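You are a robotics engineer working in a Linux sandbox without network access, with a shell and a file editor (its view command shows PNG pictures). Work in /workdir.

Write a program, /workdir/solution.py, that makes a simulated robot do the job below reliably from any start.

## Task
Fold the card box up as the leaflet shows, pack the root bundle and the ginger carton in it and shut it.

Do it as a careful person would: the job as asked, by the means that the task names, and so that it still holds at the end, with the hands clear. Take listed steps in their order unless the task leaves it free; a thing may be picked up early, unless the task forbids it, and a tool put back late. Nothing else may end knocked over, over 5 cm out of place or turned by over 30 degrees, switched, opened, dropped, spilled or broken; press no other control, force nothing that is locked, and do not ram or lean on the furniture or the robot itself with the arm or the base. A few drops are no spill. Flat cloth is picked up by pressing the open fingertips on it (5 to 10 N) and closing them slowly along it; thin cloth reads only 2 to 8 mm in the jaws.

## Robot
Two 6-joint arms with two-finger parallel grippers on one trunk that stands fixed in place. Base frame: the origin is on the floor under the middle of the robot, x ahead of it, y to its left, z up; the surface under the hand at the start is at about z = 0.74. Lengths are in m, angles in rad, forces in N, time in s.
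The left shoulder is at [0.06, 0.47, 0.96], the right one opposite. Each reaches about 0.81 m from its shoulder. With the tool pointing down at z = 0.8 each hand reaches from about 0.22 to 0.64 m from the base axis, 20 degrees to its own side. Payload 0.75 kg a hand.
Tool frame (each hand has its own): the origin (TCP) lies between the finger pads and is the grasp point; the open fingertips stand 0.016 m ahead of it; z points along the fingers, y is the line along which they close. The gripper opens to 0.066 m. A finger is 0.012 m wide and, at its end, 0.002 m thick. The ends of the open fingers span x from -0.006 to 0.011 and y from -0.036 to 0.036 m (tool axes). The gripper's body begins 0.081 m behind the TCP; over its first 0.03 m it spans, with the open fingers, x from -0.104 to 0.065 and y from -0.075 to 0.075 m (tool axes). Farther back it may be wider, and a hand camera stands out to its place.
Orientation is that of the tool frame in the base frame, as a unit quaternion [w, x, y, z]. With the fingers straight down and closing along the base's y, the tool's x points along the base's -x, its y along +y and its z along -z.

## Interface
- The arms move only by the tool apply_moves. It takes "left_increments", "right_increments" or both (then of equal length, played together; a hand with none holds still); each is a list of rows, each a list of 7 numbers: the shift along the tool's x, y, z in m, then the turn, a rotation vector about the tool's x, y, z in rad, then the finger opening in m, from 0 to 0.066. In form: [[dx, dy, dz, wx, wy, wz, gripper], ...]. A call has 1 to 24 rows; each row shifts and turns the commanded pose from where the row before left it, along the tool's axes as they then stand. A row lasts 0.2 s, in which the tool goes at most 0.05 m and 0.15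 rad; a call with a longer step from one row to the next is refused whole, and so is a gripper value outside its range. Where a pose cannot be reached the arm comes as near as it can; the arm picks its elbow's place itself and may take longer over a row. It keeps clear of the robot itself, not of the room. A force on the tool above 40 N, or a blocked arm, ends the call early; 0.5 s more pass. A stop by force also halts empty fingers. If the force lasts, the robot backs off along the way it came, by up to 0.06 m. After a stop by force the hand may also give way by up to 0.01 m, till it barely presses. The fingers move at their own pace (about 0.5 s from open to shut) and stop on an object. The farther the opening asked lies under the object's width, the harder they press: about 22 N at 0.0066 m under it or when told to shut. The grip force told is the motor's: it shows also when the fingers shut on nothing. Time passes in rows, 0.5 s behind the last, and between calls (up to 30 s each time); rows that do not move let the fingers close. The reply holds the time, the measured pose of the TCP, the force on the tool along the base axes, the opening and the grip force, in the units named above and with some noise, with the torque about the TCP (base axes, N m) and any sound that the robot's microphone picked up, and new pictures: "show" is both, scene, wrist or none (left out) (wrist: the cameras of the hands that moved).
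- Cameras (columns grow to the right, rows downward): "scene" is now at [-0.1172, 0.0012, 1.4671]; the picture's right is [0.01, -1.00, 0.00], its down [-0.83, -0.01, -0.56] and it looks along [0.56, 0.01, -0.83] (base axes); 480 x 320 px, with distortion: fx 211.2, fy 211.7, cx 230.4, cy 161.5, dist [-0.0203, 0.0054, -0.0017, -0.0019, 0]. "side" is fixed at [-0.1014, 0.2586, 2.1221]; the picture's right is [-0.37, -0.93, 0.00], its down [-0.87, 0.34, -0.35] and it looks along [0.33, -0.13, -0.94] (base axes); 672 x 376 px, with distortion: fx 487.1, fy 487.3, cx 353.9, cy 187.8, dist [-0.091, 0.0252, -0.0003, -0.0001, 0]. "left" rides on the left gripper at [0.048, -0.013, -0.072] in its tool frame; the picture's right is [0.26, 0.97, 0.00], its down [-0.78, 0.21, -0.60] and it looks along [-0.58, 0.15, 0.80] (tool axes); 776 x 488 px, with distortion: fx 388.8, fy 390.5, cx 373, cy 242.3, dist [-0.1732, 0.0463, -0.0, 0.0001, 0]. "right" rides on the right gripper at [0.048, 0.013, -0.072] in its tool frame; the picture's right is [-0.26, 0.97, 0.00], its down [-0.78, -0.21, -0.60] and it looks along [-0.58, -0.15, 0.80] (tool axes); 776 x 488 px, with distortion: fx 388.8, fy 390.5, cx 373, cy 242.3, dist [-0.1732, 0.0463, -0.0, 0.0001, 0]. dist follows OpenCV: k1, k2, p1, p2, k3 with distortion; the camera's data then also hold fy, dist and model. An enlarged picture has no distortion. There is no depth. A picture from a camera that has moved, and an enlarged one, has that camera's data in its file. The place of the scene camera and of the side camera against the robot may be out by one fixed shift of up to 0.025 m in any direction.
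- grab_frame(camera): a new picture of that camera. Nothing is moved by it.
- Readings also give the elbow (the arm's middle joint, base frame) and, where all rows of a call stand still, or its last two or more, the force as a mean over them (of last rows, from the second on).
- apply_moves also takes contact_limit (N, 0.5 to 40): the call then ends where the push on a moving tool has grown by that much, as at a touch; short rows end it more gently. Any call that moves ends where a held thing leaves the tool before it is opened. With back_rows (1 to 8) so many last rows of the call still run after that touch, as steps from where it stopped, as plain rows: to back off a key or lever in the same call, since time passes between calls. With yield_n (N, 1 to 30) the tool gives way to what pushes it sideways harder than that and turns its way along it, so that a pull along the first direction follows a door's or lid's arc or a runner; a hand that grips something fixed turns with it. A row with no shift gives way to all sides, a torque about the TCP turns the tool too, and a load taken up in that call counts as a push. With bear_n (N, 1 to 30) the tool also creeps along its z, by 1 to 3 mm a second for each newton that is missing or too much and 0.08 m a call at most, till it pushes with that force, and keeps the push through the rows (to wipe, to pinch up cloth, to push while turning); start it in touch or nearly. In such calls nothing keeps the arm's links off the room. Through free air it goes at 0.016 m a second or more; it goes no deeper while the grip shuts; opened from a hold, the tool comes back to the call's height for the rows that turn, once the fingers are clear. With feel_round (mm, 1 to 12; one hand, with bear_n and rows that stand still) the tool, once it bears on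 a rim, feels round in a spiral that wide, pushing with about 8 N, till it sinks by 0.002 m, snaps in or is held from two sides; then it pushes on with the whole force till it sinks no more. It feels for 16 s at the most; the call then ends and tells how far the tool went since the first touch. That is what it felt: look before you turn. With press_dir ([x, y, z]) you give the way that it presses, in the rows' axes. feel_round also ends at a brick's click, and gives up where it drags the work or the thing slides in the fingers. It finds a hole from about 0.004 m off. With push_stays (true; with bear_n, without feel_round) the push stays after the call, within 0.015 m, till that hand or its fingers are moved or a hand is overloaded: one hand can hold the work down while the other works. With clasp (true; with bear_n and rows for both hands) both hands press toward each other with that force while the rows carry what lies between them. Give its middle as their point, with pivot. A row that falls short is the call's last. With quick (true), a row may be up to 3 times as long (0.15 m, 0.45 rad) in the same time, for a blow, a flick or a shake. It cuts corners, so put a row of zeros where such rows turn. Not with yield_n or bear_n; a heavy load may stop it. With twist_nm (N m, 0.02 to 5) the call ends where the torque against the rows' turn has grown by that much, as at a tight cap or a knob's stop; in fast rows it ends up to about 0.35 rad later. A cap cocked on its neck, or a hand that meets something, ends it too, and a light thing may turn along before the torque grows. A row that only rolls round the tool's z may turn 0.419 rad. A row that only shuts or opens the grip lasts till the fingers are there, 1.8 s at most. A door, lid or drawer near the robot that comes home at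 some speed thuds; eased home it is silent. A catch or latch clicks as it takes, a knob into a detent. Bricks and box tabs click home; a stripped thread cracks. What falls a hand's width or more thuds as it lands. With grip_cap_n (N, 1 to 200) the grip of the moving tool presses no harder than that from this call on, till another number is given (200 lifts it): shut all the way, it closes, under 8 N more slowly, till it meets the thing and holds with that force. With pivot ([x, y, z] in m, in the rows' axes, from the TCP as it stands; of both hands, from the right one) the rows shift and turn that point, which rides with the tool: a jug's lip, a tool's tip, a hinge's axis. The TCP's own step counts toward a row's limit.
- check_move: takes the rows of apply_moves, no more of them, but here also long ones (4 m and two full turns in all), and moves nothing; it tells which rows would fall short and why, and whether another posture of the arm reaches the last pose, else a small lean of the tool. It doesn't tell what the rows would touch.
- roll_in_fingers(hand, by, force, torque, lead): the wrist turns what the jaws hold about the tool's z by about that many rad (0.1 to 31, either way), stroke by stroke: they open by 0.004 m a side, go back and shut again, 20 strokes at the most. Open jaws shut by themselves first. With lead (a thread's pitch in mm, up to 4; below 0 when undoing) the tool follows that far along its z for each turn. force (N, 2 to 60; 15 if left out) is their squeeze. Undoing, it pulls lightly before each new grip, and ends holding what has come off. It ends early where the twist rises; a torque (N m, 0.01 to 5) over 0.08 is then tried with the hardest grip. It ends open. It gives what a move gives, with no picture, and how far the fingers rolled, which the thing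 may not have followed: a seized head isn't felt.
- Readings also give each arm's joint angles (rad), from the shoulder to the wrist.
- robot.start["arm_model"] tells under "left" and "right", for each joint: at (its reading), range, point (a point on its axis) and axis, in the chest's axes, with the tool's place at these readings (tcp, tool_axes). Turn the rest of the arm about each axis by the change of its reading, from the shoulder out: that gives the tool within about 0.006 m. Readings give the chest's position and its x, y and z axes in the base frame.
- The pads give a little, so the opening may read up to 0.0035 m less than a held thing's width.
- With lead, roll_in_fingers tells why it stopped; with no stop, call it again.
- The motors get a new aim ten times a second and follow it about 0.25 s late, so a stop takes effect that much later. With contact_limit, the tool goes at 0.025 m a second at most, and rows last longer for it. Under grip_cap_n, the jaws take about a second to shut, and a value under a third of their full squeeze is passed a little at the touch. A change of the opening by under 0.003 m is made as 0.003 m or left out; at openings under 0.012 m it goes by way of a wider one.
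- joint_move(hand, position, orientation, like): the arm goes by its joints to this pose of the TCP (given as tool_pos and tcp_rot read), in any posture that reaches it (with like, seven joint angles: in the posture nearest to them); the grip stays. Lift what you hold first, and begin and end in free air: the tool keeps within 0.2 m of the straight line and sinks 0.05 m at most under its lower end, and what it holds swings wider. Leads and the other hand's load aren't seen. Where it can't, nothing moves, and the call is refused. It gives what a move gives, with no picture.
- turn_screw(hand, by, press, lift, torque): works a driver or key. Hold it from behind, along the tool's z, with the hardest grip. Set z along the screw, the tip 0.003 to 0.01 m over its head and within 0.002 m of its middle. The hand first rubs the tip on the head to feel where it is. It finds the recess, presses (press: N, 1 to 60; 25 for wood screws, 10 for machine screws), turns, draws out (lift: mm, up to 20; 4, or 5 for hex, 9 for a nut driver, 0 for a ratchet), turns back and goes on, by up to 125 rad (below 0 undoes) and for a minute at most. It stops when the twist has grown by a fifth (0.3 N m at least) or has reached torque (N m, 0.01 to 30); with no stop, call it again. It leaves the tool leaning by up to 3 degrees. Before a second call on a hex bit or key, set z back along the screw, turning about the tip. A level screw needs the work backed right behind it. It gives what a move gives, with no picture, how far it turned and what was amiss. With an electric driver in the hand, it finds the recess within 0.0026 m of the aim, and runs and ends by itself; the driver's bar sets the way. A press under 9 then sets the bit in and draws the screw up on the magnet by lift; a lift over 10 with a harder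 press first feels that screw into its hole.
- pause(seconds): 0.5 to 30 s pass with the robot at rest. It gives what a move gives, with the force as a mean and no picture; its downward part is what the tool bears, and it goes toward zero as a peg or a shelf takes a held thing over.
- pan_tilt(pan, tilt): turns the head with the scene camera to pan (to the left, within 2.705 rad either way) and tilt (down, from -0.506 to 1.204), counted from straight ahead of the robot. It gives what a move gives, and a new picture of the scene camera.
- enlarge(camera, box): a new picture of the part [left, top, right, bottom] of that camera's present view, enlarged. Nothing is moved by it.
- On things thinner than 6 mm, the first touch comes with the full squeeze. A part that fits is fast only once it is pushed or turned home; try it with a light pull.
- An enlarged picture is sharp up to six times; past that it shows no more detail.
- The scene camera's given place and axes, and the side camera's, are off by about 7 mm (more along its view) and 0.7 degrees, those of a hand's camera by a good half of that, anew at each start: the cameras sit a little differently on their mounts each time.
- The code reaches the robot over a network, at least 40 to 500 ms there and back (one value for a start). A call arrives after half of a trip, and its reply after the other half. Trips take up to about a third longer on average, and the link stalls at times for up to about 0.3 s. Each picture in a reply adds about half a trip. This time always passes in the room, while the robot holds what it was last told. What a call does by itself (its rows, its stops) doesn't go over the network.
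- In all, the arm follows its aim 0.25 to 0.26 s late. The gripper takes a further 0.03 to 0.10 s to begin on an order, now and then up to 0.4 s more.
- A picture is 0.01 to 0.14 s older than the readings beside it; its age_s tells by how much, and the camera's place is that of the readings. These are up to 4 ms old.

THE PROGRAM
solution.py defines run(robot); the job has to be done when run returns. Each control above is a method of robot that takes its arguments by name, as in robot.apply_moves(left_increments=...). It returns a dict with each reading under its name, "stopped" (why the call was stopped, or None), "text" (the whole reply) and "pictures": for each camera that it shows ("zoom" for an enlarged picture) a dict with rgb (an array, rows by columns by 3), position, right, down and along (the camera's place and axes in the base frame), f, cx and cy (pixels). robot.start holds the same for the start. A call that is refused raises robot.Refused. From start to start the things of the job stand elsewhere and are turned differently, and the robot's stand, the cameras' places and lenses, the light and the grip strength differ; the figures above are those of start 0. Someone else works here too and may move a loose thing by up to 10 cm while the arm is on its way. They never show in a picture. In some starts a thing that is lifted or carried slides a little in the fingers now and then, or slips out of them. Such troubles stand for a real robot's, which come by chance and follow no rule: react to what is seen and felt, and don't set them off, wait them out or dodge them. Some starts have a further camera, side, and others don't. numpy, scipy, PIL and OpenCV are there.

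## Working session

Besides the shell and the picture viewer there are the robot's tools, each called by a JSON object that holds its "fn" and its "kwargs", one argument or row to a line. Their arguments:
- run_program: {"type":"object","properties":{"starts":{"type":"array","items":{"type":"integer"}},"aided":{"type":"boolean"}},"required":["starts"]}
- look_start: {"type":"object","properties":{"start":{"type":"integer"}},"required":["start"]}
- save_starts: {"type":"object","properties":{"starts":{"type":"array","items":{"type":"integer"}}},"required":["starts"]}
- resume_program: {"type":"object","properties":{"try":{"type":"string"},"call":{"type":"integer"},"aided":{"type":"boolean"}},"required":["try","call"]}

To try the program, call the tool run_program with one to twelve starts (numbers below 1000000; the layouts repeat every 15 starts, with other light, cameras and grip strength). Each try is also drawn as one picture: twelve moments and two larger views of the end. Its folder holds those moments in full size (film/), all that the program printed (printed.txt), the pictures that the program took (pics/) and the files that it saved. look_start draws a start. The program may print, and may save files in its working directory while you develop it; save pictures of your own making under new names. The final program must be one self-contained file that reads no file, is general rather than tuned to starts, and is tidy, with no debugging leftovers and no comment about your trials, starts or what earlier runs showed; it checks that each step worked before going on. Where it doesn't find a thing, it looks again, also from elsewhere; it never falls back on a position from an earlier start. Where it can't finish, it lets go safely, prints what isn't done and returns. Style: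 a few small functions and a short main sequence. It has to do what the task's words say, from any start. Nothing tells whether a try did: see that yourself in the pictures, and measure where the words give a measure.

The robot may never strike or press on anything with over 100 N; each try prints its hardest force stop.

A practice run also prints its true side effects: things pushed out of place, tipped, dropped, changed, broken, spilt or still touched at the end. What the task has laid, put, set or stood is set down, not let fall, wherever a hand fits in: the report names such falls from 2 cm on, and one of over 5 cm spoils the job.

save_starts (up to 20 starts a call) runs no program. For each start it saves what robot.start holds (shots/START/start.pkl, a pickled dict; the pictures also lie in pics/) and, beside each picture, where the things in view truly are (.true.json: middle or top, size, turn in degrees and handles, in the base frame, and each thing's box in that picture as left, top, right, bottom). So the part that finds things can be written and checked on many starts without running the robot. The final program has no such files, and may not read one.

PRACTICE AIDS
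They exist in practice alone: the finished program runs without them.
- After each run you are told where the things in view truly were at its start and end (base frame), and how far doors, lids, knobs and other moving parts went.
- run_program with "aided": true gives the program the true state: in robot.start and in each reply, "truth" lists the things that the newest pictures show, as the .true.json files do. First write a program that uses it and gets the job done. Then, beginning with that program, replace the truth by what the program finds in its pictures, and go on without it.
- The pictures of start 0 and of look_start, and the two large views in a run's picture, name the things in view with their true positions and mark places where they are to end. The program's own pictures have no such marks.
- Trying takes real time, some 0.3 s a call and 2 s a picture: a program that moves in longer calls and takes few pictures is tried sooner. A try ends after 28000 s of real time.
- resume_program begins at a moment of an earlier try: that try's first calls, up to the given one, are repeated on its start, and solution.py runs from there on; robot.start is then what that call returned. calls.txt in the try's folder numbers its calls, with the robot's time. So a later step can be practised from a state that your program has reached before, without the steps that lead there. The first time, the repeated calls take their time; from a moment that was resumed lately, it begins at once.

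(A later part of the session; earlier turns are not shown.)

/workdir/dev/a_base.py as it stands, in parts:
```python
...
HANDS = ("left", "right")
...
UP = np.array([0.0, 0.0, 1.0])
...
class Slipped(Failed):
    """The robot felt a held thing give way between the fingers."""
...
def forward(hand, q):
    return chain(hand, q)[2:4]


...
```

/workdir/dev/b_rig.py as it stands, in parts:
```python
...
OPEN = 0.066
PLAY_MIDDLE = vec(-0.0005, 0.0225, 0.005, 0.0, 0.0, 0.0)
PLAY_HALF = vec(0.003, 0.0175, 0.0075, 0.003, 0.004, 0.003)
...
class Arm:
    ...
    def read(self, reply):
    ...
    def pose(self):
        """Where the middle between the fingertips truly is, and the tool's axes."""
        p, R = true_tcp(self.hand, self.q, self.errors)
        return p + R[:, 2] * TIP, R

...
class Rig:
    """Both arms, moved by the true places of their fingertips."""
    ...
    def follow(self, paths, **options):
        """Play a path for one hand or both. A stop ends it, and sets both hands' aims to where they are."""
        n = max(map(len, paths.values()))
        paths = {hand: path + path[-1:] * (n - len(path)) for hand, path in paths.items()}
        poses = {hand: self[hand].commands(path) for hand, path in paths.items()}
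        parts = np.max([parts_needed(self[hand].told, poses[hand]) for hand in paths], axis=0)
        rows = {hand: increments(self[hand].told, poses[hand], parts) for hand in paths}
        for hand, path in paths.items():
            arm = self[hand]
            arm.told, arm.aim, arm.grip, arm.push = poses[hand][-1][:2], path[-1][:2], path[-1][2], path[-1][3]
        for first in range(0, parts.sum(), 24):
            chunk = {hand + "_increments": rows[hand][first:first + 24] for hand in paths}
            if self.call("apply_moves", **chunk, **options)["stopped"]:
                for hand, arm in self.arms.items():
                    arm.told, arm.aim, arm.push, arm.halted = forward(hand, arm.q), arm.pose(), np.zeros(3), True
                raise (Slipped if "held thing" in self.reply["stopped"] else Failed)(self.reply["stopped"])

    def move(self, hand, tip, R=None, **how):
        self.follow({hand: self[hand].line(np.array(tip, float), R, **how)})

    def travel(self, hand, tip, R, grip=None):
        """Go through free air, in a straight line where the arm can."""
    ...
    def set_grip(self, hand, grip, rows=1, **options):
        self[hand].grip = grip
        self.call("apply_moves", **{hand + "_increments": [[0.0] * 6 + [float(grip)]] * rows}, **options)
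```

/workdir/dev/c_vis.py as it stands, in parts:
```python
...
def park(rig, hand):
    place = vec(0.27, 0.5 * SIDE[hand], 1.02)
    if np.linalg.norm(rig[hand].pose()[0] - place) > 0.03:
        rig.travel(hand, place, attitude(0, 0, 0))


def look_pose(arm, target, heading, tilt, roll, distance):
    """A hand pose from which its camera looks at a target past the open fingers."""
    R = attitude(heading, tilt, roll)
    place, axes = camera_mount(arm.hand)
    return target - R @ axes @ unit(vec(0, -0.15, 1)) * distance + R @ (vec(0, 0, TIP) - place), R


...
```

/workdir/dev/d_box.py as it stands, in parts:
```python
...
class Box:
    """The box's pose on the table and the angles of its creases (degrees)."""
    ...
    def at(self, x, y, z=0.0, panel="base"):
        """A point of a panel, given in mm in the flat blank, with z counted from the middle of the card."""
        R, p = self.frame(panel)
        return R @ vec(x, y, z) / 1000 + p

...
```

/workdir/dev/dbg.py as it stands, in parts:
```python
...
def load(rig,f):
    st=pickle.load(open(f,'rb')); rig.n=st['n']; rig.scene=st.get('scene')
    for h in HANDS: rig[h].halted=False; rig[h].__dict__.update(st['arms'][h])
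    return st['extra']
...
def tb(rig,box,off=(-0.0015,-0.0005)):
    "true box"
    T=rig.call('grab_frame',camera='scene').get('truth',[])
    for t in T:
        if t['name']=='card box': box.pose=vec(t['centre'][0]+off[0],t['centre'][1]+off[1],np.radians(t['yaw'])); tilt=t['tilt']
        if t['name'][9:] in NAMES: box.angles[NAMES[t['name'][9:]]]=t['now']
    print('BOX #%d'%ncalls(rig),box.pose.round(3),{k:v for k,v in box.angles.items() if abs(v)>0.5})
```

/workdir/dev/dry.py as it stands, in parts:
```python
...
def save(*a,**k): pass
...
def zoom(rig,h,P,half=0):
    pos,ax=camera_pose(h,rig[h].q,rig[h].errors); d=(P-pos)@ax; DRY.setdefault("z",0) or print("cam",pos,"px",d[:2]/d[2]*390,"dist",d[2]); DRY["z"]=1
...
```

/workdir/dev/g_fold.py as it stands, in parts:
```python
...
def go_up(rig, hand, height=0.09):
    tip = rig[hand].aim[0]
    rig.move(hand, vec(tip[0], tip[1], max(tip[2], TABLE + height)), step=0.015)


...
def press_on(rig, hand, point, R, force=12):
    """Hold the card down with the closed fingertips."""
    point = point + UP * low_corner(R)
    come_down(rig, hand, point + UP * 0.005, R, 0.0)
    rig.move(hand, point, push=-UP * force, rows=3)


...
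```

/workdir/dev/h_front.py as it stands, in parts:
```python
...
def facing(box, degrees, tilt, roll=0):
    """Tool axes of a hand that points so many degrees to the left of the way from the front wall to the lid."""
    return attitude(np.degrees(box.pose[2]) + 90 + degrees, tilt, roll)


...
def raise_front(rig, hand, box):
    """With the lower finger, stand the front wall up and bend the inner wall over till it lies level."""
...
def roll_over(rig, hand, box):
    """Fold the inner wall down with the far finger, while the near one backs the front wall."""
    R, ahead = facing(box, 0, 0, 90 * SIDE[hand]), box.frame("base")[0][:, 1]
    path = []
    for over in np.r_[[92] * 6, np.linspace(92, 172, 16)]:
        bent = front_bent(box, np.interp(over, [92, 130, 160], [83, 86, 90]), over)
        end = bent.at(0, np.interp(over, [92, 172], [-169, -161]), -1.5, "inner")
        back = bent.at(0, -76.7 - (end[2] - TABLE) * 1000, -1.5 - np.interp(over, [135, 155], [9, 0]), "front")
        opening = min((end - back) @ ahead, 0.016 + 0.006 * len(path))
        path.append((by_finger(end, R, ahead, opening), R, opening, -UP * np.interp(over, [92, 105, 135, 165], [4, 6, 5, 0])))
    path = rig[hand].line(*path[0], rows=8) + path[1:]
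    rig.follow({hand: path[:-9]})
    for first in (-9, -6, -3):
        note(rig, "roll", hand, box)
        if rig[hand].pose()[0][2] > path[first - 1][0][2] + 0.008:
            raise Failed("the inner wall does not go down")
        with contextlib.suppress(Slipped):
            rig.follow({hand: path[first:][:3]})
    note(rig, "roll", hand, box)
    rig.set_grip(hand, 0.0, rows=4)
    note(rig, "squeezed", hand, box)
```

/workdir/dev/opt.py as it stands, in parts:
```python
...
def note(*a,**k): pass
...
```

```bash
cd /workdir/dev; cat dbg.py dry.py opt.py mont.py b.sh p.sh; for e in e9 e13 e17 e18 e19; do echo "## $e"; cat $e.py; done; cat /tmp/o1.py
```

```text
import pickle, os
np.set_printoptions(precision=4, suppress=True, linewidth=170)
def ncalls(rig): return getattr(rig,'n',0)
_call=Rig.call
def _counted(self,control,**a):
    r=_call(self,control,**a); self.n=ncalls(self)+1
    for l in r['text'].split('\n'):
        if not l.startswith(('left','right','time_s','chest','head','stops so far','stopped')) and 'f, cx and cy' not in l and l.strip() not in ('','taken'): print('   TEXT',self.n,l[:260])
    return r
Rig.call=_counted
def save(rig,name,**extra):
    st=dict(arms={h:a.__dict__ for h,a in rig.arms.items()},extra=extra,n=ncalls(rig),scene=getattr(rig,'scene',None))
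    pickle.dump(st,open(name+'.pkl','wb')); print('CHECKPOINT',name,'call',ncalls(rig))
def load(rig,f):
    st=pickle.load(open(f,'rb')); rig.n=st['n']; rig.scene=st.get('scene')
    for h in HANDS: rig[h].halted=False; rig[h].__dict__.update(st['arms'][h])
    return st['extra']
def show(rig,h,tag=''):
    a=rig[h]; p,R=a.pose()
    print(tag,h[0],'#%d'%ncalls(rig),'aim',np.round(a.aim[0]*1000,1),'err',np.round((p-a.aim[0])*1000,1),'rot',np.round(np.degrees(rotvec(R@a.aim[1].T)),1),'F',a.force,'w',a.width)
def short(n): return ''.join(w[0] for w in n[9:].split()) if n[9:]!='lid' else 'lid'
def truth(rig,tag='',cam='scene'):
    r=rig.call('grab_frame',camera=cam); T=r.get('truth',[])
    print(tag,'#%d'%ncalls(rig),'t',r.get('time_s'),{short(t['name']):t['now'] for t in T if 'now' in t and abs(t['now'])>0.4},[(t['centre'],t['yaw'],t['tilt']) for t in T if t['name']=='card box'])
def snap(rig,P,half=40,cam='scene'):
    if not hasattr(rig,'cams'): rig.cams={}
    if cam not in rig.cams: rig.cams[cam]=View(rig.call('grab_frame',camera=cam)['pictures'][cam])
    u,v=rig.cams[cam].project(np.array(P))
    return rig.call('enlarge',camera=cam,box=[float(u-half),float(v-half/1.5),float(u+half),float(v+half/1.5)])['pictures']['zoom']
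def ang(rig):
    T=rig.reply.get('truth',[])
    old=rig.__dict__.setdefault('old',{}); new={short(t['name']):t['now'] for t in T if 'now' in t and abs(t['now']-old.get(short(t['name']),0))>0.7}
    old.update(new); return ' '.join('%s=%.0f'%kv for kv in new.items())
def showb(rig,h,pose,tag='',off=(0,0,0)):
    a=rig[h]; p,R=a.pose(); p=p+R@np.array(off); q=a.aim[0]+a.aim[1]@np.array(off)
    loc=lambda p: np.round(about(2,-pose[2])@(p-vec(pose[0],pose[1],TABLE))*1000,1)
    print(tag,h[0],'#%d'%ncalls(rig),'aim',loc(q),'at',loc(p),'F',np.round(about(2,-pose[2])@a.force),'w',a.width,ang(rig))

def boxpose(rig):
    T=rig.call('grab_frame',camera='scene').get('truth',[])
    d={t['name']:t for t in T}
    return [(t['centre'],t['yaw']) for t in T if t['name']=='card box']
def watch(box,*skip): pass
def note(rig,tag='',h=None,box=None):
    s=''
    if h:
        a=rig[h]; e=(a.pose()[0]-a.aim[0])*1000; B=about(2,-box.pose[2])
        s='%s err %s F %s w %.1f'%(h[0],np.round(B@e,1),np.round(B@a.force),a.width*1000)
    print(tag,'#%d'%ncalls(rig),s,ang(rig))
def look(rig,cam='side'): rig.call('grab_frame',camera=cam)
def zoom(rig,h,P,half=65):
    a=rig[h]; pos,ax=camera_pose(h,a.q,a.errors)
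    if not hasattr(rig,'hp'): rig.hp={}
    if h not in rig.hp: rig.hp[h]=rig.call('grab_frame',camera=h)['pictures'][h]
    u,v=View(rig.hp[h],pos,ax).project(np.array(P))
    return rig.call('enlarge',camera=h,box=[float(u-half),float(v-half/1.6),float(u+half),float(v+half/1.6)])['pictures']['zoom']
NAMES={'right side':'side+','left side':'side-','right front ear':'front ear+','left front ear':'front ear-','right back ear':'back ear+','left back ear':'back ear-','front wall':'front','wall top':'top','inner wall':'inner','back wall':'back','lid':'lid','lid flap':'flap','right lid wing':'wing+','left lid wing':'wing-'}
def tb(rig,box,off=(-0.0015,-0.0005)):
    "true box"
    T=rig.call('grab_frame',camera='scene').get('truth',[])
    for t in T:
        if t['name']=='card box': box.pose=vec(t['centre'][0]+off[0],t['centre'][1]+off[1],np.radians(t['yaw'])); tilt=t['tilt']
        if t['name'][9:] in NAMES: box.angles[NAMES[t['name'][9:]]]=t['now']
    print('BOX #%d'%ncalls(rig),box.pose.round(3),{k:v for k,v in box.angles.items() if abs(v)>0.5})
# offline dry run: python3 dry.py eN  -> reach / clearance report
import sys,glob,pickle
for f in sorted(glob.glob('/workdir/dev/[a-h]_*.py'))+['/workdir/dev/dbg.py']: exec(compile(open(f).read(),f,'exec'))
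from scipy.spatial import cKDTree
def boxpts(x,y,d,st=6):
    g=np.stack(np.meshgrid(*[np.linspace(a,b,int((b-a)/st)+2) for a,b in (x,y,d)],indexing='ij'),-1)
    m=np.zeros(g.shape[:3],bool); m[[0,-1]]=m[:,[0,-1]]=m[:,:,[0,-1]]=True
    return g[m]
PARTS=dict(rail=boxpts((-22,22),(-75,75),(88,120)),cam=boxpts((30,72),(-34,34),(82,127)),brk=boxpts((-112,-25),(-30,30),(108,160)),body=boxpts((-30,30),(-35,35),(97,230)))
def cloud(h,q,e,w):
    p,R=true_tcp(h,q,e); tip=p+R[:,2]*TIP; out={}
    for s in (1,-1):
        out['f%+d'%s]=np.array([(x,s*y,d) for d in np.arange(0,89,4) for y in np.linspace(w*500+d*.14,w*500+2+d*.424,4) for x in np.linspace(-1,1,5)*min(6+d*.344,30)])
    out.update(PARTS); out={k:(v*[1,1,-1]/1000)@R.T+tip for k,v in out.items()}
    el,wr=chain(h,q+e[:6])[:2]; a=unit(wr-el); u=unit(np.cross(a,UP)); v=np.cross(a,u)
    out['fore']=np.array([el+(wr-el)*t+0.035*(np.cos(k)*u+np.sin(k)*v) for t in np.linspace(0,1.05,20) for k in np.arange(0,6.28,.5)])
    return out
def panelpts(n):
    P=np.float32(PANELS[n][3]); lo,hi=P.min(0),P.max(0)
    return np.array([(x,y,0) for x in np.linspace(lo[0],hi[0],int((hi[0]-lo[0])/3)+2) for y in np.linspace(lo[1],hi[1],int((hi[1]-lo[1])/3)+2) if cv2.pointPolygonTest(P,(x,y),True)>-0.1])/1000
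PP={n:panelpts(n) for n in PANELS}
DRY=dict(box=None,tag='',verbose=True)
def clearance(rig):
    C={h:cloud(h,rig[h].q,rig[h].errors,rig[h].width) for h in HANDS}; r={}
    A=[(k,v) for k,v in C['right'].items()]; lab=np.concatenate([[k]*len(v) for k,v in A]); T=cKDTree(np.vstack([v for k,v in A]))
    for k,v in C['left'].items():
        d,i=T.query(v,distance_upper_bound=0.04); j=d.argmin()
        if d[j]<0.02: r['L%s-R%s'%(k,lab[i[j]])]=d[j]
    b=DRY['box']; BP={}
    if b is not None:
        for n in PANELS:
            R,p=b.frame(n); v=PP[n]@R.T+p
            if v[:,2].max()>TABLE+0.008: BP[n]=cKDTree(v)
    for h in HANDS:
        for k,v in C[h].items():
            if k[0]!='f' or k=='fore':
                if v[:,2].min()-TABLE<0.012: r[h[0]+k+'-table']=v[:,2].min()-TABLE
            d=np.maximum(v[:,0]-0.176,v[:,2]-0.833).min()
            if d<0.015: r[h[0]+k+'-slab']=d
            d=np.maximum(0.52-v[:,0],np.maximum(0.16-v[:,1],v[:,2]-1.01)).min()
            if d<0.01: r[h[0]+k+'-leaf']=d
            for n,T in BP.items():
                d=T.query(v,distance_upper_bound=0.02)[0].min()-0.0015
                if d<(0.002 if k[:2] in('f+','f-') else 0.008) and not (n in DRY.get('skip',()) and k[:2] in('f+','f-')): r[h[0]+k+'-'+n]=d
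        q=rig[h].q; m=np.minimum(q-JOINT_RANGE[:,0],JOINT_RANGE[:,1]-q)
        if m.min()<0.12: r[h[0]+'q%d'%(m.argmin()+1)]=m.min()/10
        sp=np.linalg.norm(chain(h,q)[1]-shoulder(h))
        if sp>0.585: r[h[0]+'span']=0.6039-sp
        if abs(q[4])<0.25: r[h[0]+'q5sing']=abs(q[4])/10
    return r
def report(kind,rs):
    m={}
    for r in rs:
        for k,v in r.items(): m[k]=min(m.get(k,1),v)
    if m and DRY['verbose']: print('   %s %s:'%(kind,sys._getframe(2).f_code.co_name+'<'+sys._getframe(3).f_code.co_name),' '.join('%s=%.0f'%(k,v*1000) for k,v in m.items()))
def _jump(self,hand,tip,R):
    arm=self[hand]; q=arm.joints(np.array(tip),R)
    if q is None: raise Failed('jump %s %s'%(hand,tip))
    q0=arm.q.copy(); rs=[]
    for t in np.linspace(0,1,10)[1:]: arm.q=q0+(q-q0)*t; rs.append(clearance(self))
    arm.aim=(np.array(tip,float),R); arm.push=np.zeros(3); arm.halted=False; report('jump '+hand[0],rs)
def _follow(self,paths,**o):
    n=max(map(len,paths.values())); rs=[]
    for i in range(n):
        for h,path in paths.items():
            tip,R,g,push=path[min(i,len(path)-1)]; a=self[h]; q=a.joints(tip,R,a.q)
            if q is None: raise Failed('reach %s %s'%(h,tip))
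            if np.abs(q-a.q).max()>0.6: print('   JOINT JUMP',h,np.round(q-a.q,2))
            a.q=q; a.aim=(tip,R); a.grip=g; a.push=push
            a.width=g if 'grip_cap_n' not in o else a.width
        if i%2==0 or i==n-1: rs.append(clearance(self))
    report('move '+''.join(h[0] for h in paths),rs); return True
def _sg(self,h,g,rows=1,**o): self[h].grip=g; self[h].width=g
import collections
Rig.old=collections.defaultdict(lambda:90)
Rig.set_grip=_sg; Rig.jump=_jump; Rig.follow=_follow
Rig.call=lambda self,c,**a: dict(text='',stopped=None,truth=[])
def truth(*a,**k): pass
def snap(*a,**k): pass
def save(*a,**k): pass
def note(rig,tag='',*a,**k): print(tag) if tag else None
def look(*a,**k): pass
def tb(*a,**k): pass
def zoom(rig,h,P,half=0):
    pos,ax=camera_pose(h,rig[h].q,rig[h].errors); d=(P-pos)@ax; DRY.setdefault("z",0) or print("cam",pos,"px",d[:2]/d[2]*390,"dist",d[2]); DRY["z"]=1
def watch(box,*skip): DRY['box']=box; DRY['skip']=skip
class Rb: start=pickle.load(open('/workdir/shots/0/start.pkl','rb'))
if __name__=='__main__':
    exec(open('/workdir/dev/%s.py'%sys.argv[1]).read()); run(Rb())
# offline search for a holder pose: search(rig, holder, boxes, spots, fn)
exec(open('/workdir/dev/dry.py').read().replace("if __name__=='__main__':","if False:"))
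def search(rig,holder,boxes,spots,fn,top=4,headings=range(-180,180,20),tilts=(0,10,20,30,38)):
    global clearance
    w=other(holder); rec=[]; old=clearance
    def rc(r): rec.append(np.vstack([v[::2] for v in cloud(w,r[w].q,r[w].errors,r[w].width).values()])); return {}
    clearance=rc; fn(); clearance=old
    W=np.vstack(rec); W=np.unique(np.round(W/0.004),axis=0)*0.004; T=cKDTree(W)
    B=[]
    for b in boxes:
        for n in PANELS:
            R,p=b.frame(n); v=PP[n]@R.T+p; B.append(v[v[:,2]>TABLE+0.008])
    TB=cKDTree(np.vstack(B+[np.zeros((1,3))])); box=boxes[0]; out=[]
    for spot in spots:
        for hd in headings:
            for tilt in tilts:
                if tilt==0 and hd!=headings[0]: continue
                for roll in range(-180,180,30):
                    R=facing(box,hd,tilt,roll); tip=box.at(*spot,3); q=rig[holder].joints(tip,R)
                    if not in_range(q,0.25) or q[4]<0.45: continue
                    sp=np.linalg.norm(chain(holder,q)[1]-shoulder(holder))
                    if sp>0.545: continue
                    C=cloud(holder,q,rig[holder].errors,0); A=np.vstack([v[::5] for v in C.values()]); F=np.vstack([C['f+1'],C['f-1']])[::3]
                    env=min(np.maximum(A[:,0]-0.176,A[:,2]-0.833).min(),np.maximum(0.53-A[:,0],0.16-A[:,1]).min(),np.vstack([C[k] for k in PARTS])[:,2].min()-TABLE)
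                    if env<0.01: continue
                    bx=TB.query(np.vstack([A,F]),distance_upper_bound=0.03)[0].min()
                    if bx<0.005: continue
                    d=T.query(A,distance_upper_bound=0.06)[0].min()
                    out.append((min(d,0.05,2.5*bx,1.5*env)+0.1*min(d,0.06)-0.0001*tilt,spot,hd,tilt,roll,round(min(d,1)*1e3),round(min(bx,1)*1e3),round(env*1e3),round(sp,3),round(q[5],1)))
    out.sort(key=lambda o:-o[0])
    for o in out[:top]: print('   spot %s heading %d tilt %d roll %d: hand %d box %d env %d span %.3f q6 %.1f'%o[1:])
def note(*a,**k): pass
def fresh():
    rig=Rig(Rb()); DRY['verbose']=False
    for h in HANDS: park(rig,h)
    return rig
import sys,glob,cv2,numpy as np
run=glob.glob(f'/workdir/runs/{int(sys.argv[1]):03d}_*')[0]
pat=sys.argv[2] if len(sys.argv)>2 else 'zoom'
cols=int(sys.argv[3]) if len(sys.argv)>3 else 3
w=int(sys.argv[4]) if len(sys.argv)>4 else 480
sl=eval('slice(%s)'%sys.argv[5]) if len(sys.argv)>5 else slice(None)
fs=sorted(f for f in glob.glob(run+'/pics/*.png') if any(p in f.split('/')[-1] for p in pat.split(',')) and not f.split('/')[-1].startswith('000'))[sl]
I=[]
for f in fs:
    im=cv2.imread(f); im=np.clip(255*(im/255.)**0.8,0,255).astype(np.uint8)
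    im=cv2.resize(im,(w,int(w/1.6)),interpolation=cv2.INTER_AREA); cv2.putText(im,f.split('/')[-1][:3],(3,16),0,0.55,(0,255,255),2); I.append(im)
while len(I)%cols: I.append(I[0]*0)
cv2.imwrite('/tmp/a.png',np.vstack([np.hstack(I[i:i+cols]) for i in range(0,len(I),cols)]))
#!/bin/bash
cd /workdir; cat dev/[a-h]_*.py dev/dbg.py dev/$1.py > solution.py; python3 -m py_compile solution.py
#!/bin/bash
cat $(ls -d /workdir/runs/* | tail -1)/printed.txt
## e9
def run(robot):
    rig=Rig(robot)
    for h in HANDS: park(rig,h)
    view=View(rig.call('grab_frame',camera='scene')['pictures']['scene'])
    pose=calibrate(rig,find_blank(view)[0]); print(pose); truth(rig)
    save(rig,'cal',pose=pose)
    pose=place_blank(rig,pose); truth(rig)
    save(rig,'placed',pose=pose)
## e13
def run(robot):
    rig=Rig(robot); pose=load(rig,'/workdir/runs/016_start8/cal.pkl')['pose']
    pose=place_blank(rig,pose); truth(rig)
    save(rig,'placed',pose=pose)
    sides(rig,Box(pose))
def sides(rig,box):
    watch(box)
    for s in '+-':
        h=HAND_AT[s]; nip_up(rig,h,box,'side'+s,SIGN[s]*0.045,0.048,across(box,h,0,90)); park(rig,h)
    box.pose=fit_blank(scene_view(rig),box.pose)[0]; print(box.pose); truth(rig)
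    save(rig,'nipped',pose=box.pose)
    for s in '+-':
        h=HAND_AT[s]; watch(box,'side'+s)
        press_on(rig,other(h),box.at(-SIGN[s]*5,0,1.5),across(box,other(h),27,90))
        scoop_over(rig,h,box,'side'+s,0,0.048,across(box,h,50,90),143,30); box.angles['side'+s]=88
        park(rig,h); go_up(rig,other(h),0.11); park(rig,other(h))
    park(rig,'right'); truth(rig)
    save(rig,'sides',pose=box.pose)
## e17
def run(robot):
    rig=Rig(robot); box=Box(load(rig,'/workdir/runs/027_start8/nipped.pkl')['pose'])
    pick(rig,'left',vec(0.3545,0.3225,np.radians(-51))); put(rig,'left',vec(0.34,0.49,0)); park(rig,'left')
    for s,a,t in (('+',148,25),('-',155,25)):
        h=HAND_AT[s]; watch(box,'side'+s)
        press_on(rig,other(h),box.at(-SIGN[s]*5,0,1.5),across(box,other(h),27,90))
        scoop_over(rig,h,box,'side'+s,0,0.048,-90*SIDE[h],a,t); box.angles['side'+s]=88; assert rig.old[h[0]+'s']>75
        park(rig,h); go_up(rig,other(h),0.11); park(rig,other(h))
    tb(rig,box); save(rig,'sides',pose=box.pose,angles=box.angles)
    for s in '+-':
        h=HAND_AT[s]
        for e,end in (('front ear',-1),('back ear',1)):
            watch(box,e+s,'side'+s); box.angles[e+s]=-18
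            press_on(rig,other(h),box.at(-SIGN[s]*12,-end*38,1.5),across(box,other(h),26,-end*90))
            start_ear(rig,h,box,e+s,90*end)
            fold_ear(rig,h,box,e+s,across(box,h,10,90*end)); box.angles[e+s]=85; assert rig.old[h[0]+e[0]+'e']>65; step_back(rig,h); go_up(rig,other(h),0.11)
        park(rig,h); park(rig,other(h)); tb(rig,box)
    save(rig,'ears',pose=box.pose,angles=box.angles)
    front(rig,box)
def front(rig,box):
    watch(box,'side+')
    hold=Hold(rig,'right',box,box.at(76.6+24,0,0,'side+'),facing(box,180,13),CARD)
    hold.carry(vec(0.36,0.06,-np.pi)); hold.carry(pitch=-4); truth(rig)
    R=facing(box,0,48,90)
    come_down(rig,'left',low_finger(box.at(0,-192,-1.5),R,0.032)+UP*0.002,R,0.032)
    rig.move('left',low_finger(box.at(0,-168,-1.5),R,0.032)+UP*0.001); note(rig,'under','left',box)
    hold.carry(); hold.let_go(); watch(box,'inner','front')
    press_on(rig,'right',box.at(3,18,1.5),facing(box,155,23,-30)); truth(rig)
    save(rig,'under',pose=box.pose,angles=box.angles)
    front2(rig,box)
def front2(rig,box):
    raise_front(rig,'left',box); snap(rig,box.at(0,-50,20),50)
    go_up(rig,'right',0.08); park(rig,'right')
    roll_over(rig,'left',box); snap(rig,box.at(0,-50,20),50)
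    rig.set_grip('left',0.04); note(rig,'open'); go_up(rig,'left',0.12)
    for h in HANDS: park(rig,h)
    truth(rig); snap(rig,box.at(0,-50,20),50)
    save(rig,'front',pose=box.pose,angles=box.angles)
## e18
def run(robot):
    rig=Rig(robot); box=Box(load(rig,'/workdir/runs/027_start8/sides.pkl')['pose']); box.angles.update({'side+':87,'side-':88})
    pick(rig,'left',vec(0.3545,0.3225,np.radians(-51))); put(rig,'left',vec(0.34,0.49,0)); park(rig,'left'); tb(rig,box)
    hold=Hold(rig,'right',box,box.at(76.6+24,0,0,'side+'),facing(box,180,5),CARD)
    hold.carry(vec(0.335,0,-np.pi/2)); hold.let_go(); park(rig,'right'); tb(rig,box)
    save(rig,'sides',pose=box.pose,angles=box.angles)
    for e,spot,(hd,tilt,roll) in (('back ear',(15,-68),(110,19,120)),('front ear',(40,118),(90,27,90))):
        for s in '+-':
            h=HAND_AT[s]; watch(box,e+s,'side'+s); k=SIGN[s]
            press_on(rig,other(h),box.at(-k*spot[0],spot[1],1.5),facing(box,-k*hd,tilt,k*roll))
            fold_ear(rig,h,box,e+s); box.angles[e+s]=85
            assert rig.old[h[0]+e[0]+'e']>65; step_back(rig,h); step_back(rig,other(h))
        tb(rig,box)
    for h in HANDS: park(rig,h)
    save(rig,'ears',pose=box.pose,angles=box.angles)
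    front(rig,box)
def front(rig,box):
    watch(box,'side+')
    hold=Hold(rig,'right',box,box.at(76.6+24,0,0,'side+'),facing(box,180,13),CARD)
    hold.carry(vec(0.36,0.06,-np.pi)); hold.carry(pitch=-4); truth(rig)
    R=facing(box,0,48,90)
    come_down(rig,'left',low_finger(box.at(0,-192,-1.5),R,0.032)+UP*0.002,R,0.032)
    rig.move('left',low_finger(box.at(0,-168,-1.5),R,0.032)+UP*0.001); note(rig,'under','left',box)
    hold.carry(); hold.let_go(); watch(box,'inner','front')
    press_on(rig,'right',box.at(3,18,1.5),facing(box,155,23,-30)); truth(rig)
    save(rig,'under',pose=box.pose,angles=box.angles)
    front2(rig,box)
def front2(rig,box):
    raise_front(rig,'left',box); snap(rig,box.at(0,-50,20),50)
    go_up(rig,'right',0.08); park(rig,'right')
    roll_over(rig,'left',box); snap(rig,box.at(0,-50,20),50)
    rig.set_grip('left',0.04); note(rig,'open'); go_up(rig,'left',0.12)
    for h in HANDS: park(rig,h)
    truth(rig); snap(rig,box.at(0,-50,20),50)
    save(rig,'front',pose=box.pose,angles=box.angles)
## e19
def run(robot):
    rig=Rig(robot); d=load(rig,'/workdir/runs/034_start8/under.pkl'); box=Box(d['pose'],d['angles'])
    raise_front(rig,'left',box)
    go_up(rig,'right',0.08); park(rig,'right')
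    roll_over(rig,'left',box); snap(rig,box.at(30,-60,0),20)
    tip,R=look_pose(rig['right'],box.at(40,-60,5),90,30,0,0.2); rig.travel('right',tip,R,OPEN); zoom(rig,'right',box.at(40,-60,10),70)
    a=rig['left']; p=a.pose()[0]
    for tilt in (6,12,18):
        with contextlib.suppress(Slipped): rig.move('left',p+UP*tilt*0.0001,facing(box,0,tilt,90),grip=0.0,rows=3)
        note(rig,'tilt %d'%tilt,'left',box)
    zoom(rig,'right',box.at(40,-60,10),70)
    rig.set_grip('left',0.022); note(rig,'open')
    rig.move('left',box.at(0,-70,12),facing(box,0,0,90),rows=4); note(rig,'lower','left',box)
    rig.set_grip('left',0.0,rows=4); note(rig,'squeezed','left',box)
    zoom(rig,'right',box.at(40,-60,10),70)
    rig.set_grip('left',0.03); note(rig,'open')
    zoom(rig,'right',box.at(40,-60,10),70)
exec(open('/workdir/dev/opt.py').read())
rig=fresh(); box=Box(vec(0.335,0,-np.pi/2)); box.angles.update({'side+':87,'side-':87})
print('back'); search(rig,'left',[box,box.bent({'back ear-':85})],[(x,y) for x in (-15,0) for y in (-50,-70,-85)],lambda:fold_ear(rig,'right',box,'back ear+'),headings=range(-130,-40,20))
box.angles.update({'back ear+':85,'back ear-':85})
print('front'); search(rig,'left',[box,box.bent({'front ear-':85})],[(x,y) for x in (-40,-10) for y in (30,115)],lambda:fold_ear(rig,'right',box,'front ear+'),headings=range(-130,-40,20))
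```

```bash
cd /workdir; ls runs | tail -5; ls runs/037_start8 runs/037_start8/pics | head -60; ls pics | head; cat shots/8/pics/*scene*.true.json | head -80
```

```text
033_start8
034_start8
035_start8
036_start8
037_start8
runs/037_start8:
calls.txt
film
film.png
pics
printed.txt
solution.py

runs/037_start8/pics:
307_scene.json
307_scene.png
319_scene.json
319_scene.png
320_zoom.json
320_zoom.png
323_right.json
323_right.png
324_zoom.json
324_zoom.png
328_zoom.json
328_zoom.png
332_zoom.json
332_zoom.png
334_zoom.json
334_zoom.png
{"time_s": 0.0, "things": [{"name": "card box", "centre": [0.403, 0.006, 0.741], "size": [0.153, 0.153, 0.003], "yaw": -164.0, "tilt": 0, "foot_top_z": [0.74, 0.743], "box": [201, 119, 247, 157]}, {"name": "root bundle", "centre": [0.356, 0.323, 0.751], "size": [0.11, 0.05, 0.022], "yaw": -51.0, "tilt": 0, "foot_top_z": [0.74, 0.761], "box": [133, 140, 161, 162]}, {"name": "card box inside", "top": [0.403, 0.004, 0.743], "size": [0.126, 0.116], "yaw": -164.0}, {"name": "ginger carton", "centre": [0.389, -0.432, 0.75], "size": [0.11, 0.05, 0.021], "yaw": 77.0, "tilt": 0, "foot_top_z": [0.74, 0.761], "box": [311, 125, 339, 139]}, {"name": "card box right front ear", "centre": [0.278, 0.077, 0.741], "handles": [[0.276, 0.1, 0.741]], "moves": "turns", "axis": [0.96, 0.28, 0.0], "pivot": [0.285, 0.048, 0.741], "now": -0.0, "shut_open": [90.0, 0.0], "box": [199, 157, 216, 169]}, {"name": "card box right back ear", "centre": [0.334, -0.118, 0.741], "handles": [[0.344, -0.137, 0.741]], "moves": "turns", "axis": [-0.96, -0.28, 0.0], "pivot": [0.326, -0.092, 0.741], "now": 0.0, "shut_open": [90.0, 0.0], "box": [247, 143, 261, 155]}, {"name": "card box right lid wing", "centre": [0.371, -0.21, 0.741], "handles": [[0.361, -0.225, 0.741]], "moves": "turns",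 "axis": [-0.28, 0.96, 0.0], "pivot": [0.388, -0.203, 0.741], "now": 0.0, "shut_open": [90.0, 0.0], "box": [258, 132, 286, 146]}, {"name": "card box front wall", "centre": [0.375, 0.103, 0.741], "moves": "turns", "axis": [0.96, 0.28, 0.0], "pivot": [0.382, 0.08, 0.741], "now": -0.0, "shut_open": [90.0, 0.0], "box": [191, 130, 211, 161]}, {"name": "card box wall top", "centre": [0.367, 0.129, 0.741], "moves": "turns", "axis": [0.96, 0.28, 0.0], "pivot": [0.368, 0.126, 0.741], "now": -0.0, "shut_open": [90.0, 0.0], "box": [189, 133, 200, 161]}, {"name": "card box right side", "centre": [0.306, -0.022, 0.741], "moves": "turns", "axis": [-0.28, 0.96, 0.0], "pivot": [0.329, -0.015, 0.741], "now": -0.0, "shut_open": [90.0, 0.0], "box": [213, 146, 251, 167]}, {"name": "card box inner wall", "centre": [0.36, 0.155, 0.741], "handles": [[0.356, 0.17, 0.741]], "moves": "turns", "axis": [0.96, 0.28, 0.0], "pivot": [0.367, 0.132, 0.741], "now": 0.0, "shut_open": [90.0, 0.0], "box": [180, 133, 199, 164]}, {"name": "card box lid", "centre": [0.457, -0.183, 0.741], "moves": "turns", "axis": [-0.96, -0.28, 0.0], "pivot": [0.437, -0.114, 0.741], "now": 0.0, "shut_open": [90.0, 0.0], "box": [244, 109, 287, 142]}, {"name": "card box back wall", "centre": [0.431, -0.091, 0.741], "moves": "turns", "axis": [-0.96, -0.28, 0.0], "pivot": [0.424, -0.068, 0.741], "now": -0.0, "shut_open": [90.0, 0.0], "box": [234, 117, 257, 146]}, {"name": "card box lid flap", "centre": [0.483, -0.27, 0.741], "handles": [[0.486, -0.282, 0.741]], "moves": "turns", "axis": [-0.96, -0.28, 0.0], "pivot": [0.477, -0.251, 0.741], "now": 0.0, "shut_open": [90.0, 0.0], "box": [272, 109, 293, 131]}, {"name": "card box left front ear", "centre": [0.471, 0.132, 0.741], "handles": [[0.456, 0.151, 0.741]], "moves": "turns", "axis":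 [0.96, 0.28, 0.0], "pivot": [0.48, 0.104, 0.741], "now": -0.0, "shut_open": [90.0, 0.0], "box": [187, 122, 202, 132]}, {"name": "card box left side", "centre": [0.5, 0.034, 0.741], "moves": "turns", "axis": [0.28, -0.96, 0.0], "pivot": [0.476, 0.027, 0.741], "now": -0.0, "shut_open": [90.0, 0.0], "box": [199, 112, 233, 129]}]}
```

View /workdir/start0/pics/000_scene.png

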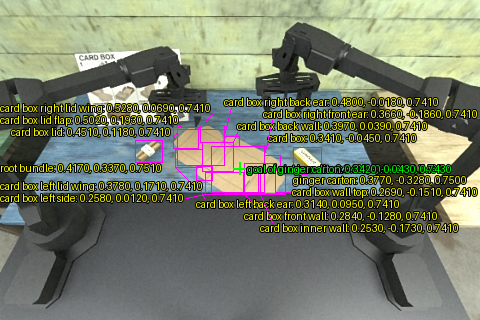

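```bash
cd /workdir; cat runs/037_start8/printed.txt; tail -30 runs/037_start8/calls.txt | cut -c1-150; python3 dev/mont.py 37 zoom 3 520
```

```text
front #262 l err [ 0.  -0.3  1.2] F [  0.  -4. -10.] w 32.1 iw=7 wt=8 rbe=76 rs=82 lbe=78 fw=47 ls=82 rfe=79 lfe=80
front #263 l err [-1.4 -1.   1.3] F [ 12. -11.   5.] w 32.0 wt=8 rs=80 fw=91 ls=81 rfe=91 lfe=91
front #264 l err [-1.7  1.3  3.9] F [11. -8.  8.] w 25.5 iw=13 wt=38 fw=92 rfe=101 lfe=102
front #265 l err [-0.9  2.4  2.4] F [ 3. -4.  9.] w 14.6 iw=18 wt=67 fw=87 rfe=93 lfe=93 rs=84 ls=84
roll #268 l err [ 0.6  0.2 -2.4] F [-2.  4. 10.] w 46.6 iw=30 wt=90 fw=86 rfe=89 lfe=89 rs=90 ls=90
roll #269 l err [ 0.6 -1.3 -0.8] F [ 3. -1.  9.] w 37.6 iw=33 wt=98 fw=88
roll #270 l err [0. 0. 0.] F [-2.  5.  0.] w 23.5 wt=96 iw=54
roll #271 l err [-2.4  3.3  6.7] F [-13.  14.  -8.] w 17.9 iw=63
squeezed #272 l err [-2.8  2.7  8.5] F [-12.  15.  -7.] w 16.2 wt=90 iw=72 bw=2
tilt 6 #279 l err [-1.6  3.1  6. ] F [-11.  13.  -7.] w 11.6 wt=73 iw=99 fw=89 bw=-1
tilt 12 #280 l err [-2.4  2.5  6. ] F [-13.  13.  -7.] w 11.4 
tilt 18 #281 l err [-2.7  2.9  6.8] F [-14.  12.  -9.] w 11.2 iw=100
open #283  wt=67 iw=66 fw=84 bw=-0
lower #284 l err [-4.7  5.8 10.9] F [ 10. -12.   6.] w 20.4 wt=78 iw=81 fw=88
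squeezed #285 l err [-4.3  6.  10.5] F [ 7. -8.  6.] w 8.3 wt=78 iw=102 fw=90 rs=89 bw=-1 lid=-1
open #287  iw=101 bw=-0 lid=0
259 579.1 s apply_moves
260 580.3 s apply_moves
261 580.3 s grab_frame
262 582.7 s apply_moves
263 584.9 s apply_moves
264 587.0 s apply_moves
265 589.7 s apply_moves
266 591.2 s apply_moves
267 594.8 s apply_moves
268 599.4 s apply_moves
269 600.5 s apply_moves
270 602.0 s apply_moves
271 603.2 s apply_moves
272 604.7 s apply_moves
273 604.8 s grab_frame
274 604.8 s enlarge
275 606.9 s joint_move
276 608.1 s apply_moves
277 608.1 s grab_frame
278 608.2 s enlarge
279 610.0 s apply_moves
280 611.1 s apply_moves
281 612.3 s apply_moves
282 612.4 s enlarge
283 613.3 s apply_moves
284 614.7 s apply_moves
285 616.2 s apply_moves
286 616.3 s enlarge
287 617.3 s apply_moves
288 617.3 s enlarge
```

View /tmp/a.png

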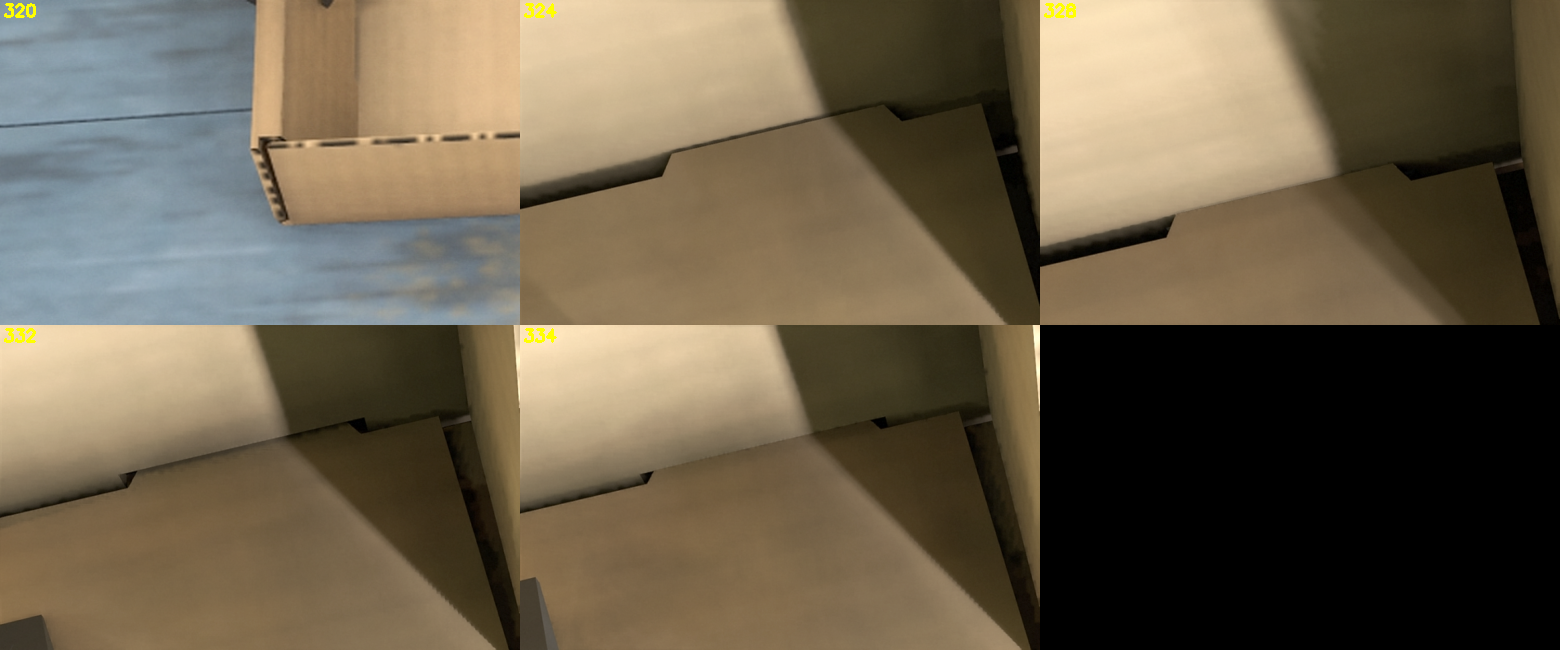

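```bash
cd /workdir
python3 - <<'EOF'
import re
p='/workdir/dev/b_rig.py'; s=open(p).read()
s=s.replace('''                for hand, arm in self.arms.items():
                    arm.told, arm.aim, arm.push, arm.halted = forward(hand, arm.q), arm.pose(), np.zeros(3), True
''','''                print("STOP", self.reply["stopped"], {k: v for k, v in self.reply.items() if not k.startswith(("left", "right", "text", "pict", "truth", "chest"))})
                if "held thing" in self.reply["stopped"]:
                    for hand in paths:
                        arm = self[hand]
                        arm.told = forward(hand, arm.q - PLAY_MIDDLE + PLAY_HALF * arm.sense)
                        arm.aim, arm.push, arm.halted = arm.pose(), np.zeros(3), True
                    raise Slipped(self.reply["stopped"])
                for hand, arm in self.arms.items():
                    arm.told, arm.aim, arm.push, arm.halted = forward(hand, arm.q), arm.pose(), np.zeros(3), True
''')
open(p,'w').write(s)
p='/workdir/dev/h_front.py'; s=open(p).read()
s=s.replace('''    rig.set_grip(hand, 0.0, rows=4)
    note(rig, "squeezed", hand, box)
''','''    for _ in range(3):
        with contextlib.suppress(Slipped):
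            rig.move(hand, box.at(0, -72, 9), R, grip=0.02, rows=3)
        note(rig, "lower", hand, box)
        rig.set_grip(hand, 0.0, rows=4)
        note(rig, "squeezed", hand, box)
        if rig[hand].width < 0.0095:
            break
        rig.set_grip(hand, 0.02)
''')
open(p,'w').write(s)
EOF
cat > dev/e20.py <<'EOF'
def run(robot):
    rig=Rig(robot); d=load(rig,'/workdir/runs/034_start8/under.pkl'); box=Box(d['pose'],d['angles'])
    raise_front(rig,'left',box)
    go_up(rig,'right',0.08); park(rig,'right')
    roll_over(rig,'left',box)
    tip,R=look_pose(rig['right'],box.at(40,-60,5),90,30,0,0.2); rig.travel('right',tip,R,OPEN); zoom(rig,'right',box.at(40,-60,10),70)
    a=rig['left']; p,R=a.pose()
    rig.set_grip('left',0.03); note(rig,'open'); go_up(rig,'left',0.07); note(rig,'up','left',box); tb(rig,box)
    save(rig,'locked',pose=box.pose,angles=box.angles)
    press_on(rig,'left',box.at(0,-72.5,49.5),facing(box,0,0,90),8); note(rig,'press 8','left',box)
    zoom(rig,'right',box.at(40,-60,10),70)
    rig.move('left',box.at(0,-72.5,49.5),push=-UP*15,rows=3); note(rig,'press 15','left',box)
    go_up(rig,'left',0.1); note(rig,'up'); zoom(rig,'right',box.at(40,-60,10),70)
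    for h in HANDS: park(rig,h)
    tb(rig,box); save(rig,'front',pose=box.pose,angles=box.angles)
EOF
dev/b.sh e20
```

```text
(no output)
```

{"fn": "resume_program", "kwargs": {
  "try": "034_start8",
  "call": 261,
  "aided": true
}}

```text
start 8: the program ran to its end; ended at 635 s after 35 calls; force stops 0; side effects: order box front is still touched; order box inner is still touched; picture: runs/038_start8/film.png
truly, at the start (base frame, m): card box middle [0.403, 0.006, 0.741], turned -164.0 degrees; root bundle middle [0.356, 0.323, 0.751], turned -51.0 degrees; card box inside top [0.403, 0.004, 0.743], turned -164.0 degrees; ginger carton middle [0.389, -0.432, 0.75], turned 77.0 degrees; card box right front ear middle [0.278, 0.077, 0.741], turned to -0.0 degrees (shut 90.0, open 0.0); card box right back ear middle [0.334, -0.118, 0.741], turned to 0.0 degrees (shut 90.0, open 0.0); card box right lid wing middle [0.371, -0.21, 0.741], turned to 0.0 degrees (shut 90.0, open 0.0); card box front wall middle [0.375, 0.103, 0.741], turned to -0.0 degrees (shut 90.0, open 0.0); card box wall top middle [0.367, 0.129, 0.741], turned to -0.0 degrees (shut 90.0, open 0.0); card box right side middle [0.306, -0.022, 0.741], turned to -0.0 degrees (shut 90.0, open 0.0); card box inner wall middle [0.36, 0.155, 0.741], turned to 0.0 degrees (shut 90.0, open 0.0); card box lid middle [0.457, -0.183, 0.741], turned to 0.0 degrees (shut 90.0, open 0.0); card box back wall middle [0.431, -0.091, 0.741], turned to -0.0 degrees (shut 90.0, open 0.0); card box lid flap middle [0.483, -0.27, 0.741], turned to 0.0 degrees (shut 90.0, open 0.0); card box left front ear middle [0.471, 0.132, 0.741], turned to -0.0 degrees (shut 90.0, open 0.0);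 card box left side middle [0.5, 0.034, 0.741], turned to -0.0 degrees (shut 90.0, open 0.0)
truly, at the end (base frame, m): card box middle [0.27, 0.427, 1.0], turned 180.0 degrees; root bundle middle [0.339, 0.488, 0.751], turned 0.0 degrees; card box inside top [0.27, 0.426, 1.001], turned 180.0 degrees; ginger carton middle [0.389, -0.432, 0.75], turned 77.0 degrees; card box wall top middle [0.266, 0.5, 1.05], turned to 73.6 degrees (shut 90.0, open 0.0); card box inner wall middle [0.268, 0.497, 1.027], turned to 106.6 degrees (shut 90.0, open 0.0); card box front wall middle [0.268, 0.504, 1.025], turned to 89.8 degrees (shut 90.0, open 0.0); card box right front ear middle [0.221, 0.501, 1.021], turned to 89.6 degrees (shut 90.0, open 0.0); card box left front ear middle [0.316, 0.5, 1.028], turned to 89.6 degrees (shut 90.0, open 0.0); card box right side middle [0.192, 0.427, 1.018], turned to 89.5 degrees (shut 90.0, open 0.0); card box left side middle [0.345, 0.427, 1.03], turned to 89.6 degrees (shut 90.0, open 0.0); card box right back ear middle [0.218, 0.347, 1.019], turned to 75.4 degrees (shut 90.0, open 0.0); card box left back ear middle [0.319, 0.348, 1.027], turned to 76.7 degrees (shut 90.0, open 0.0); card box back wall middle [0.27, 0.327, 0.996], turned to -6.8 degrees (shut 90.0, open 0.0); card box lid middle [0.272, 0.232, 0.982], turned to -1.2 degrees (shut 90.0, open 0.0); card box right lid wing middle [0.182, 0.229, 0.975], turned to -0.9 degrees (shut 90.0, open 0.0)
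truly, parts that move: card box right front ear turns from 90 (shut) to 0 (open) degrees: -0 at the start, -0 to 101.3 on the way, 89.6 at the end; card box right back ear turns from 90 (shut) to 0 (open) degrees: 0 at the start, 0 to 76.2 on the way, 75.4 at the end; card box right lid wing turns from 90 (shut) to 0 (open) degrees: 0 at the start, -0.9 to 0.1 on the way, -0.9 at the end; card box front wall turns from 90 (shut) to 0 (open) degrees: -0 at the start, -0 to 92.2 on the way, 89.8 at the end; card box wall top turns from 90 (shut) to 0 (open) degrees: -0 at the start, -0 to 97.5 on the way, 73.6 at the end; card box right side turns from 90 (shut) to 0 (open) degrees: -0 at the start, -0 to 90 on the way, 89.5 at the end; card box inner wall turns from 90 (shut) to 0 (open) degrees: 0 at the start, 0 to 112.3 on the way, 106.6 at the end; card box lid turns from 90 (shut) to 0 (open) degrees: 0 at the start, -1.2 to 3.2 on the way, -1.2 at the end
front #262 l err [ 0.  -0.3  1.2] F [  0.  -4. -10.] w 32.1 iw=7 wt=8 rbe=76 rs=82 lbe=78 fw=47 ls=82 rfe=79 lfe=80
front #263 l err [-1.4 -1.   1.3] F [ 12. -11.   5.] w 32.0 wt=8 rs=80 fw=91 ls=81 rfe=91 lfe=91
front #264 l err [-1.7  1.3  3.9] F [11. -8.  8.] w 25.5 iw=13 wt=38 fw=92 rfe=101 lfe=102
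front #265 l err [-0.9  2.4  2.4] F [ 3. -4.  9.] w 14.6 iw=18 wt=67 fw=87 rfe=93 lfe=93 rs=84 ls=84
roll #268 l err [ 0.6  0.2 -2.4] F [-2.  4. 10.] w 46.6 iw=30 wt=90 fw=86 rfe=89 lfe=89 rs=90 ls=90
roll #269 l err [ 0.6 -1.3 -0.8] F [ 3. -1.  9.] w 37.6 iw=33 wt=98 fw=88
STOP stopped in row 3 (left hand): the held thing left the tool; the commanded pose is now the measured one {'stopped': 'stopped in row 3 (left hand): the held thing left the tool; the commanded pose is now the measured one', 'time_s': 602.0, 'head pan, tilt': [-0.082, 1.042], 'stopped in row 3 (left hand)': 'the held thing left the tool; the commanded pose is now the measured one'}
roll #270 l err [0. 0. 0.] F [-2.  5.  0.] w 23.5 wt=96 iw=54
roll #271 l err [ 0.5 -0.4  4.2] F [-13.  15.  -6.] w 18.0 iw=63
lower #272 l err [-2.6  2.2 11.1] F [ 7. -5.  8.] w 20.1 iw=62
squeezed #273 l err [-2.7  1.9 11. ] F [ 6. -5. 12.] w 18.5 iw=67 wt=93
lower #275 l err [-1.3 -0.   6.3] F [ 11. -13.   4.] w 21.4 iw=64 wt=96
squeezed #276 l err [-1.6  0.4  6.5] F [  9. -11.   5.] w 15.8 iw=90 wt=78
lower #278 l err [-1.5  1.1  6.4] F [ 7. -8.  5.] w 20.2 iw=80 wt=83
squeezed #279 l err [-1.6  1.3  6.4] F [ 6. -7.  5.] w 8.3 iw=110 fw=90 wt=70
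open #283  iw=84 fw=87 wt=69
up #284 l err [ 2.1 -0.4  2.9] F [  2.  -1. -11.] w 29.9 iw=78 wt=67 fw=86 bw=2 lid=2
BOX #285 [0.358 0.072 3.142] {'front': 86.1, 'top': 67.3, 'inner': 77.9, 'back': 1.9, 'lid': 1.9, 'side+': 89.5, 'front ear+': 89.4, 'back ear+': 76.2, 'side-': 89.8, 'front ear-': 89.4, 'back ear-': 76.9}
CHECKPOINT locked call 285
press 8 #289 l err [ 3.  -4.  -8.2] F [-3.  2.  6.] w 12.1 iw=99 wt=73 fw=89 bw=4 lbe=77 lid=3
press 15 #291 l err [  4.4  -4.7 -12.2] F [ 5. -6.  5.] w 11.2 iw=102 wt=72 lid=2
up #292  iw=112 wt=68 fw=90 bw=-2 lid=-1
BOX #296 [0.268 0.426 3.142] {'front': 89.8, 'top': 73.6, 'inner': 106.6, 'back': -6.8, 'lid': -1.2, 'side+': 89.5, 'front ear+': 89.6, 'back ear+': 75.4, 'wing+': -0.9, 'side-': 89.6, 'front ear-': 89.6, 'back ear-': 76.7}
CHECKPOINT front call 296
```

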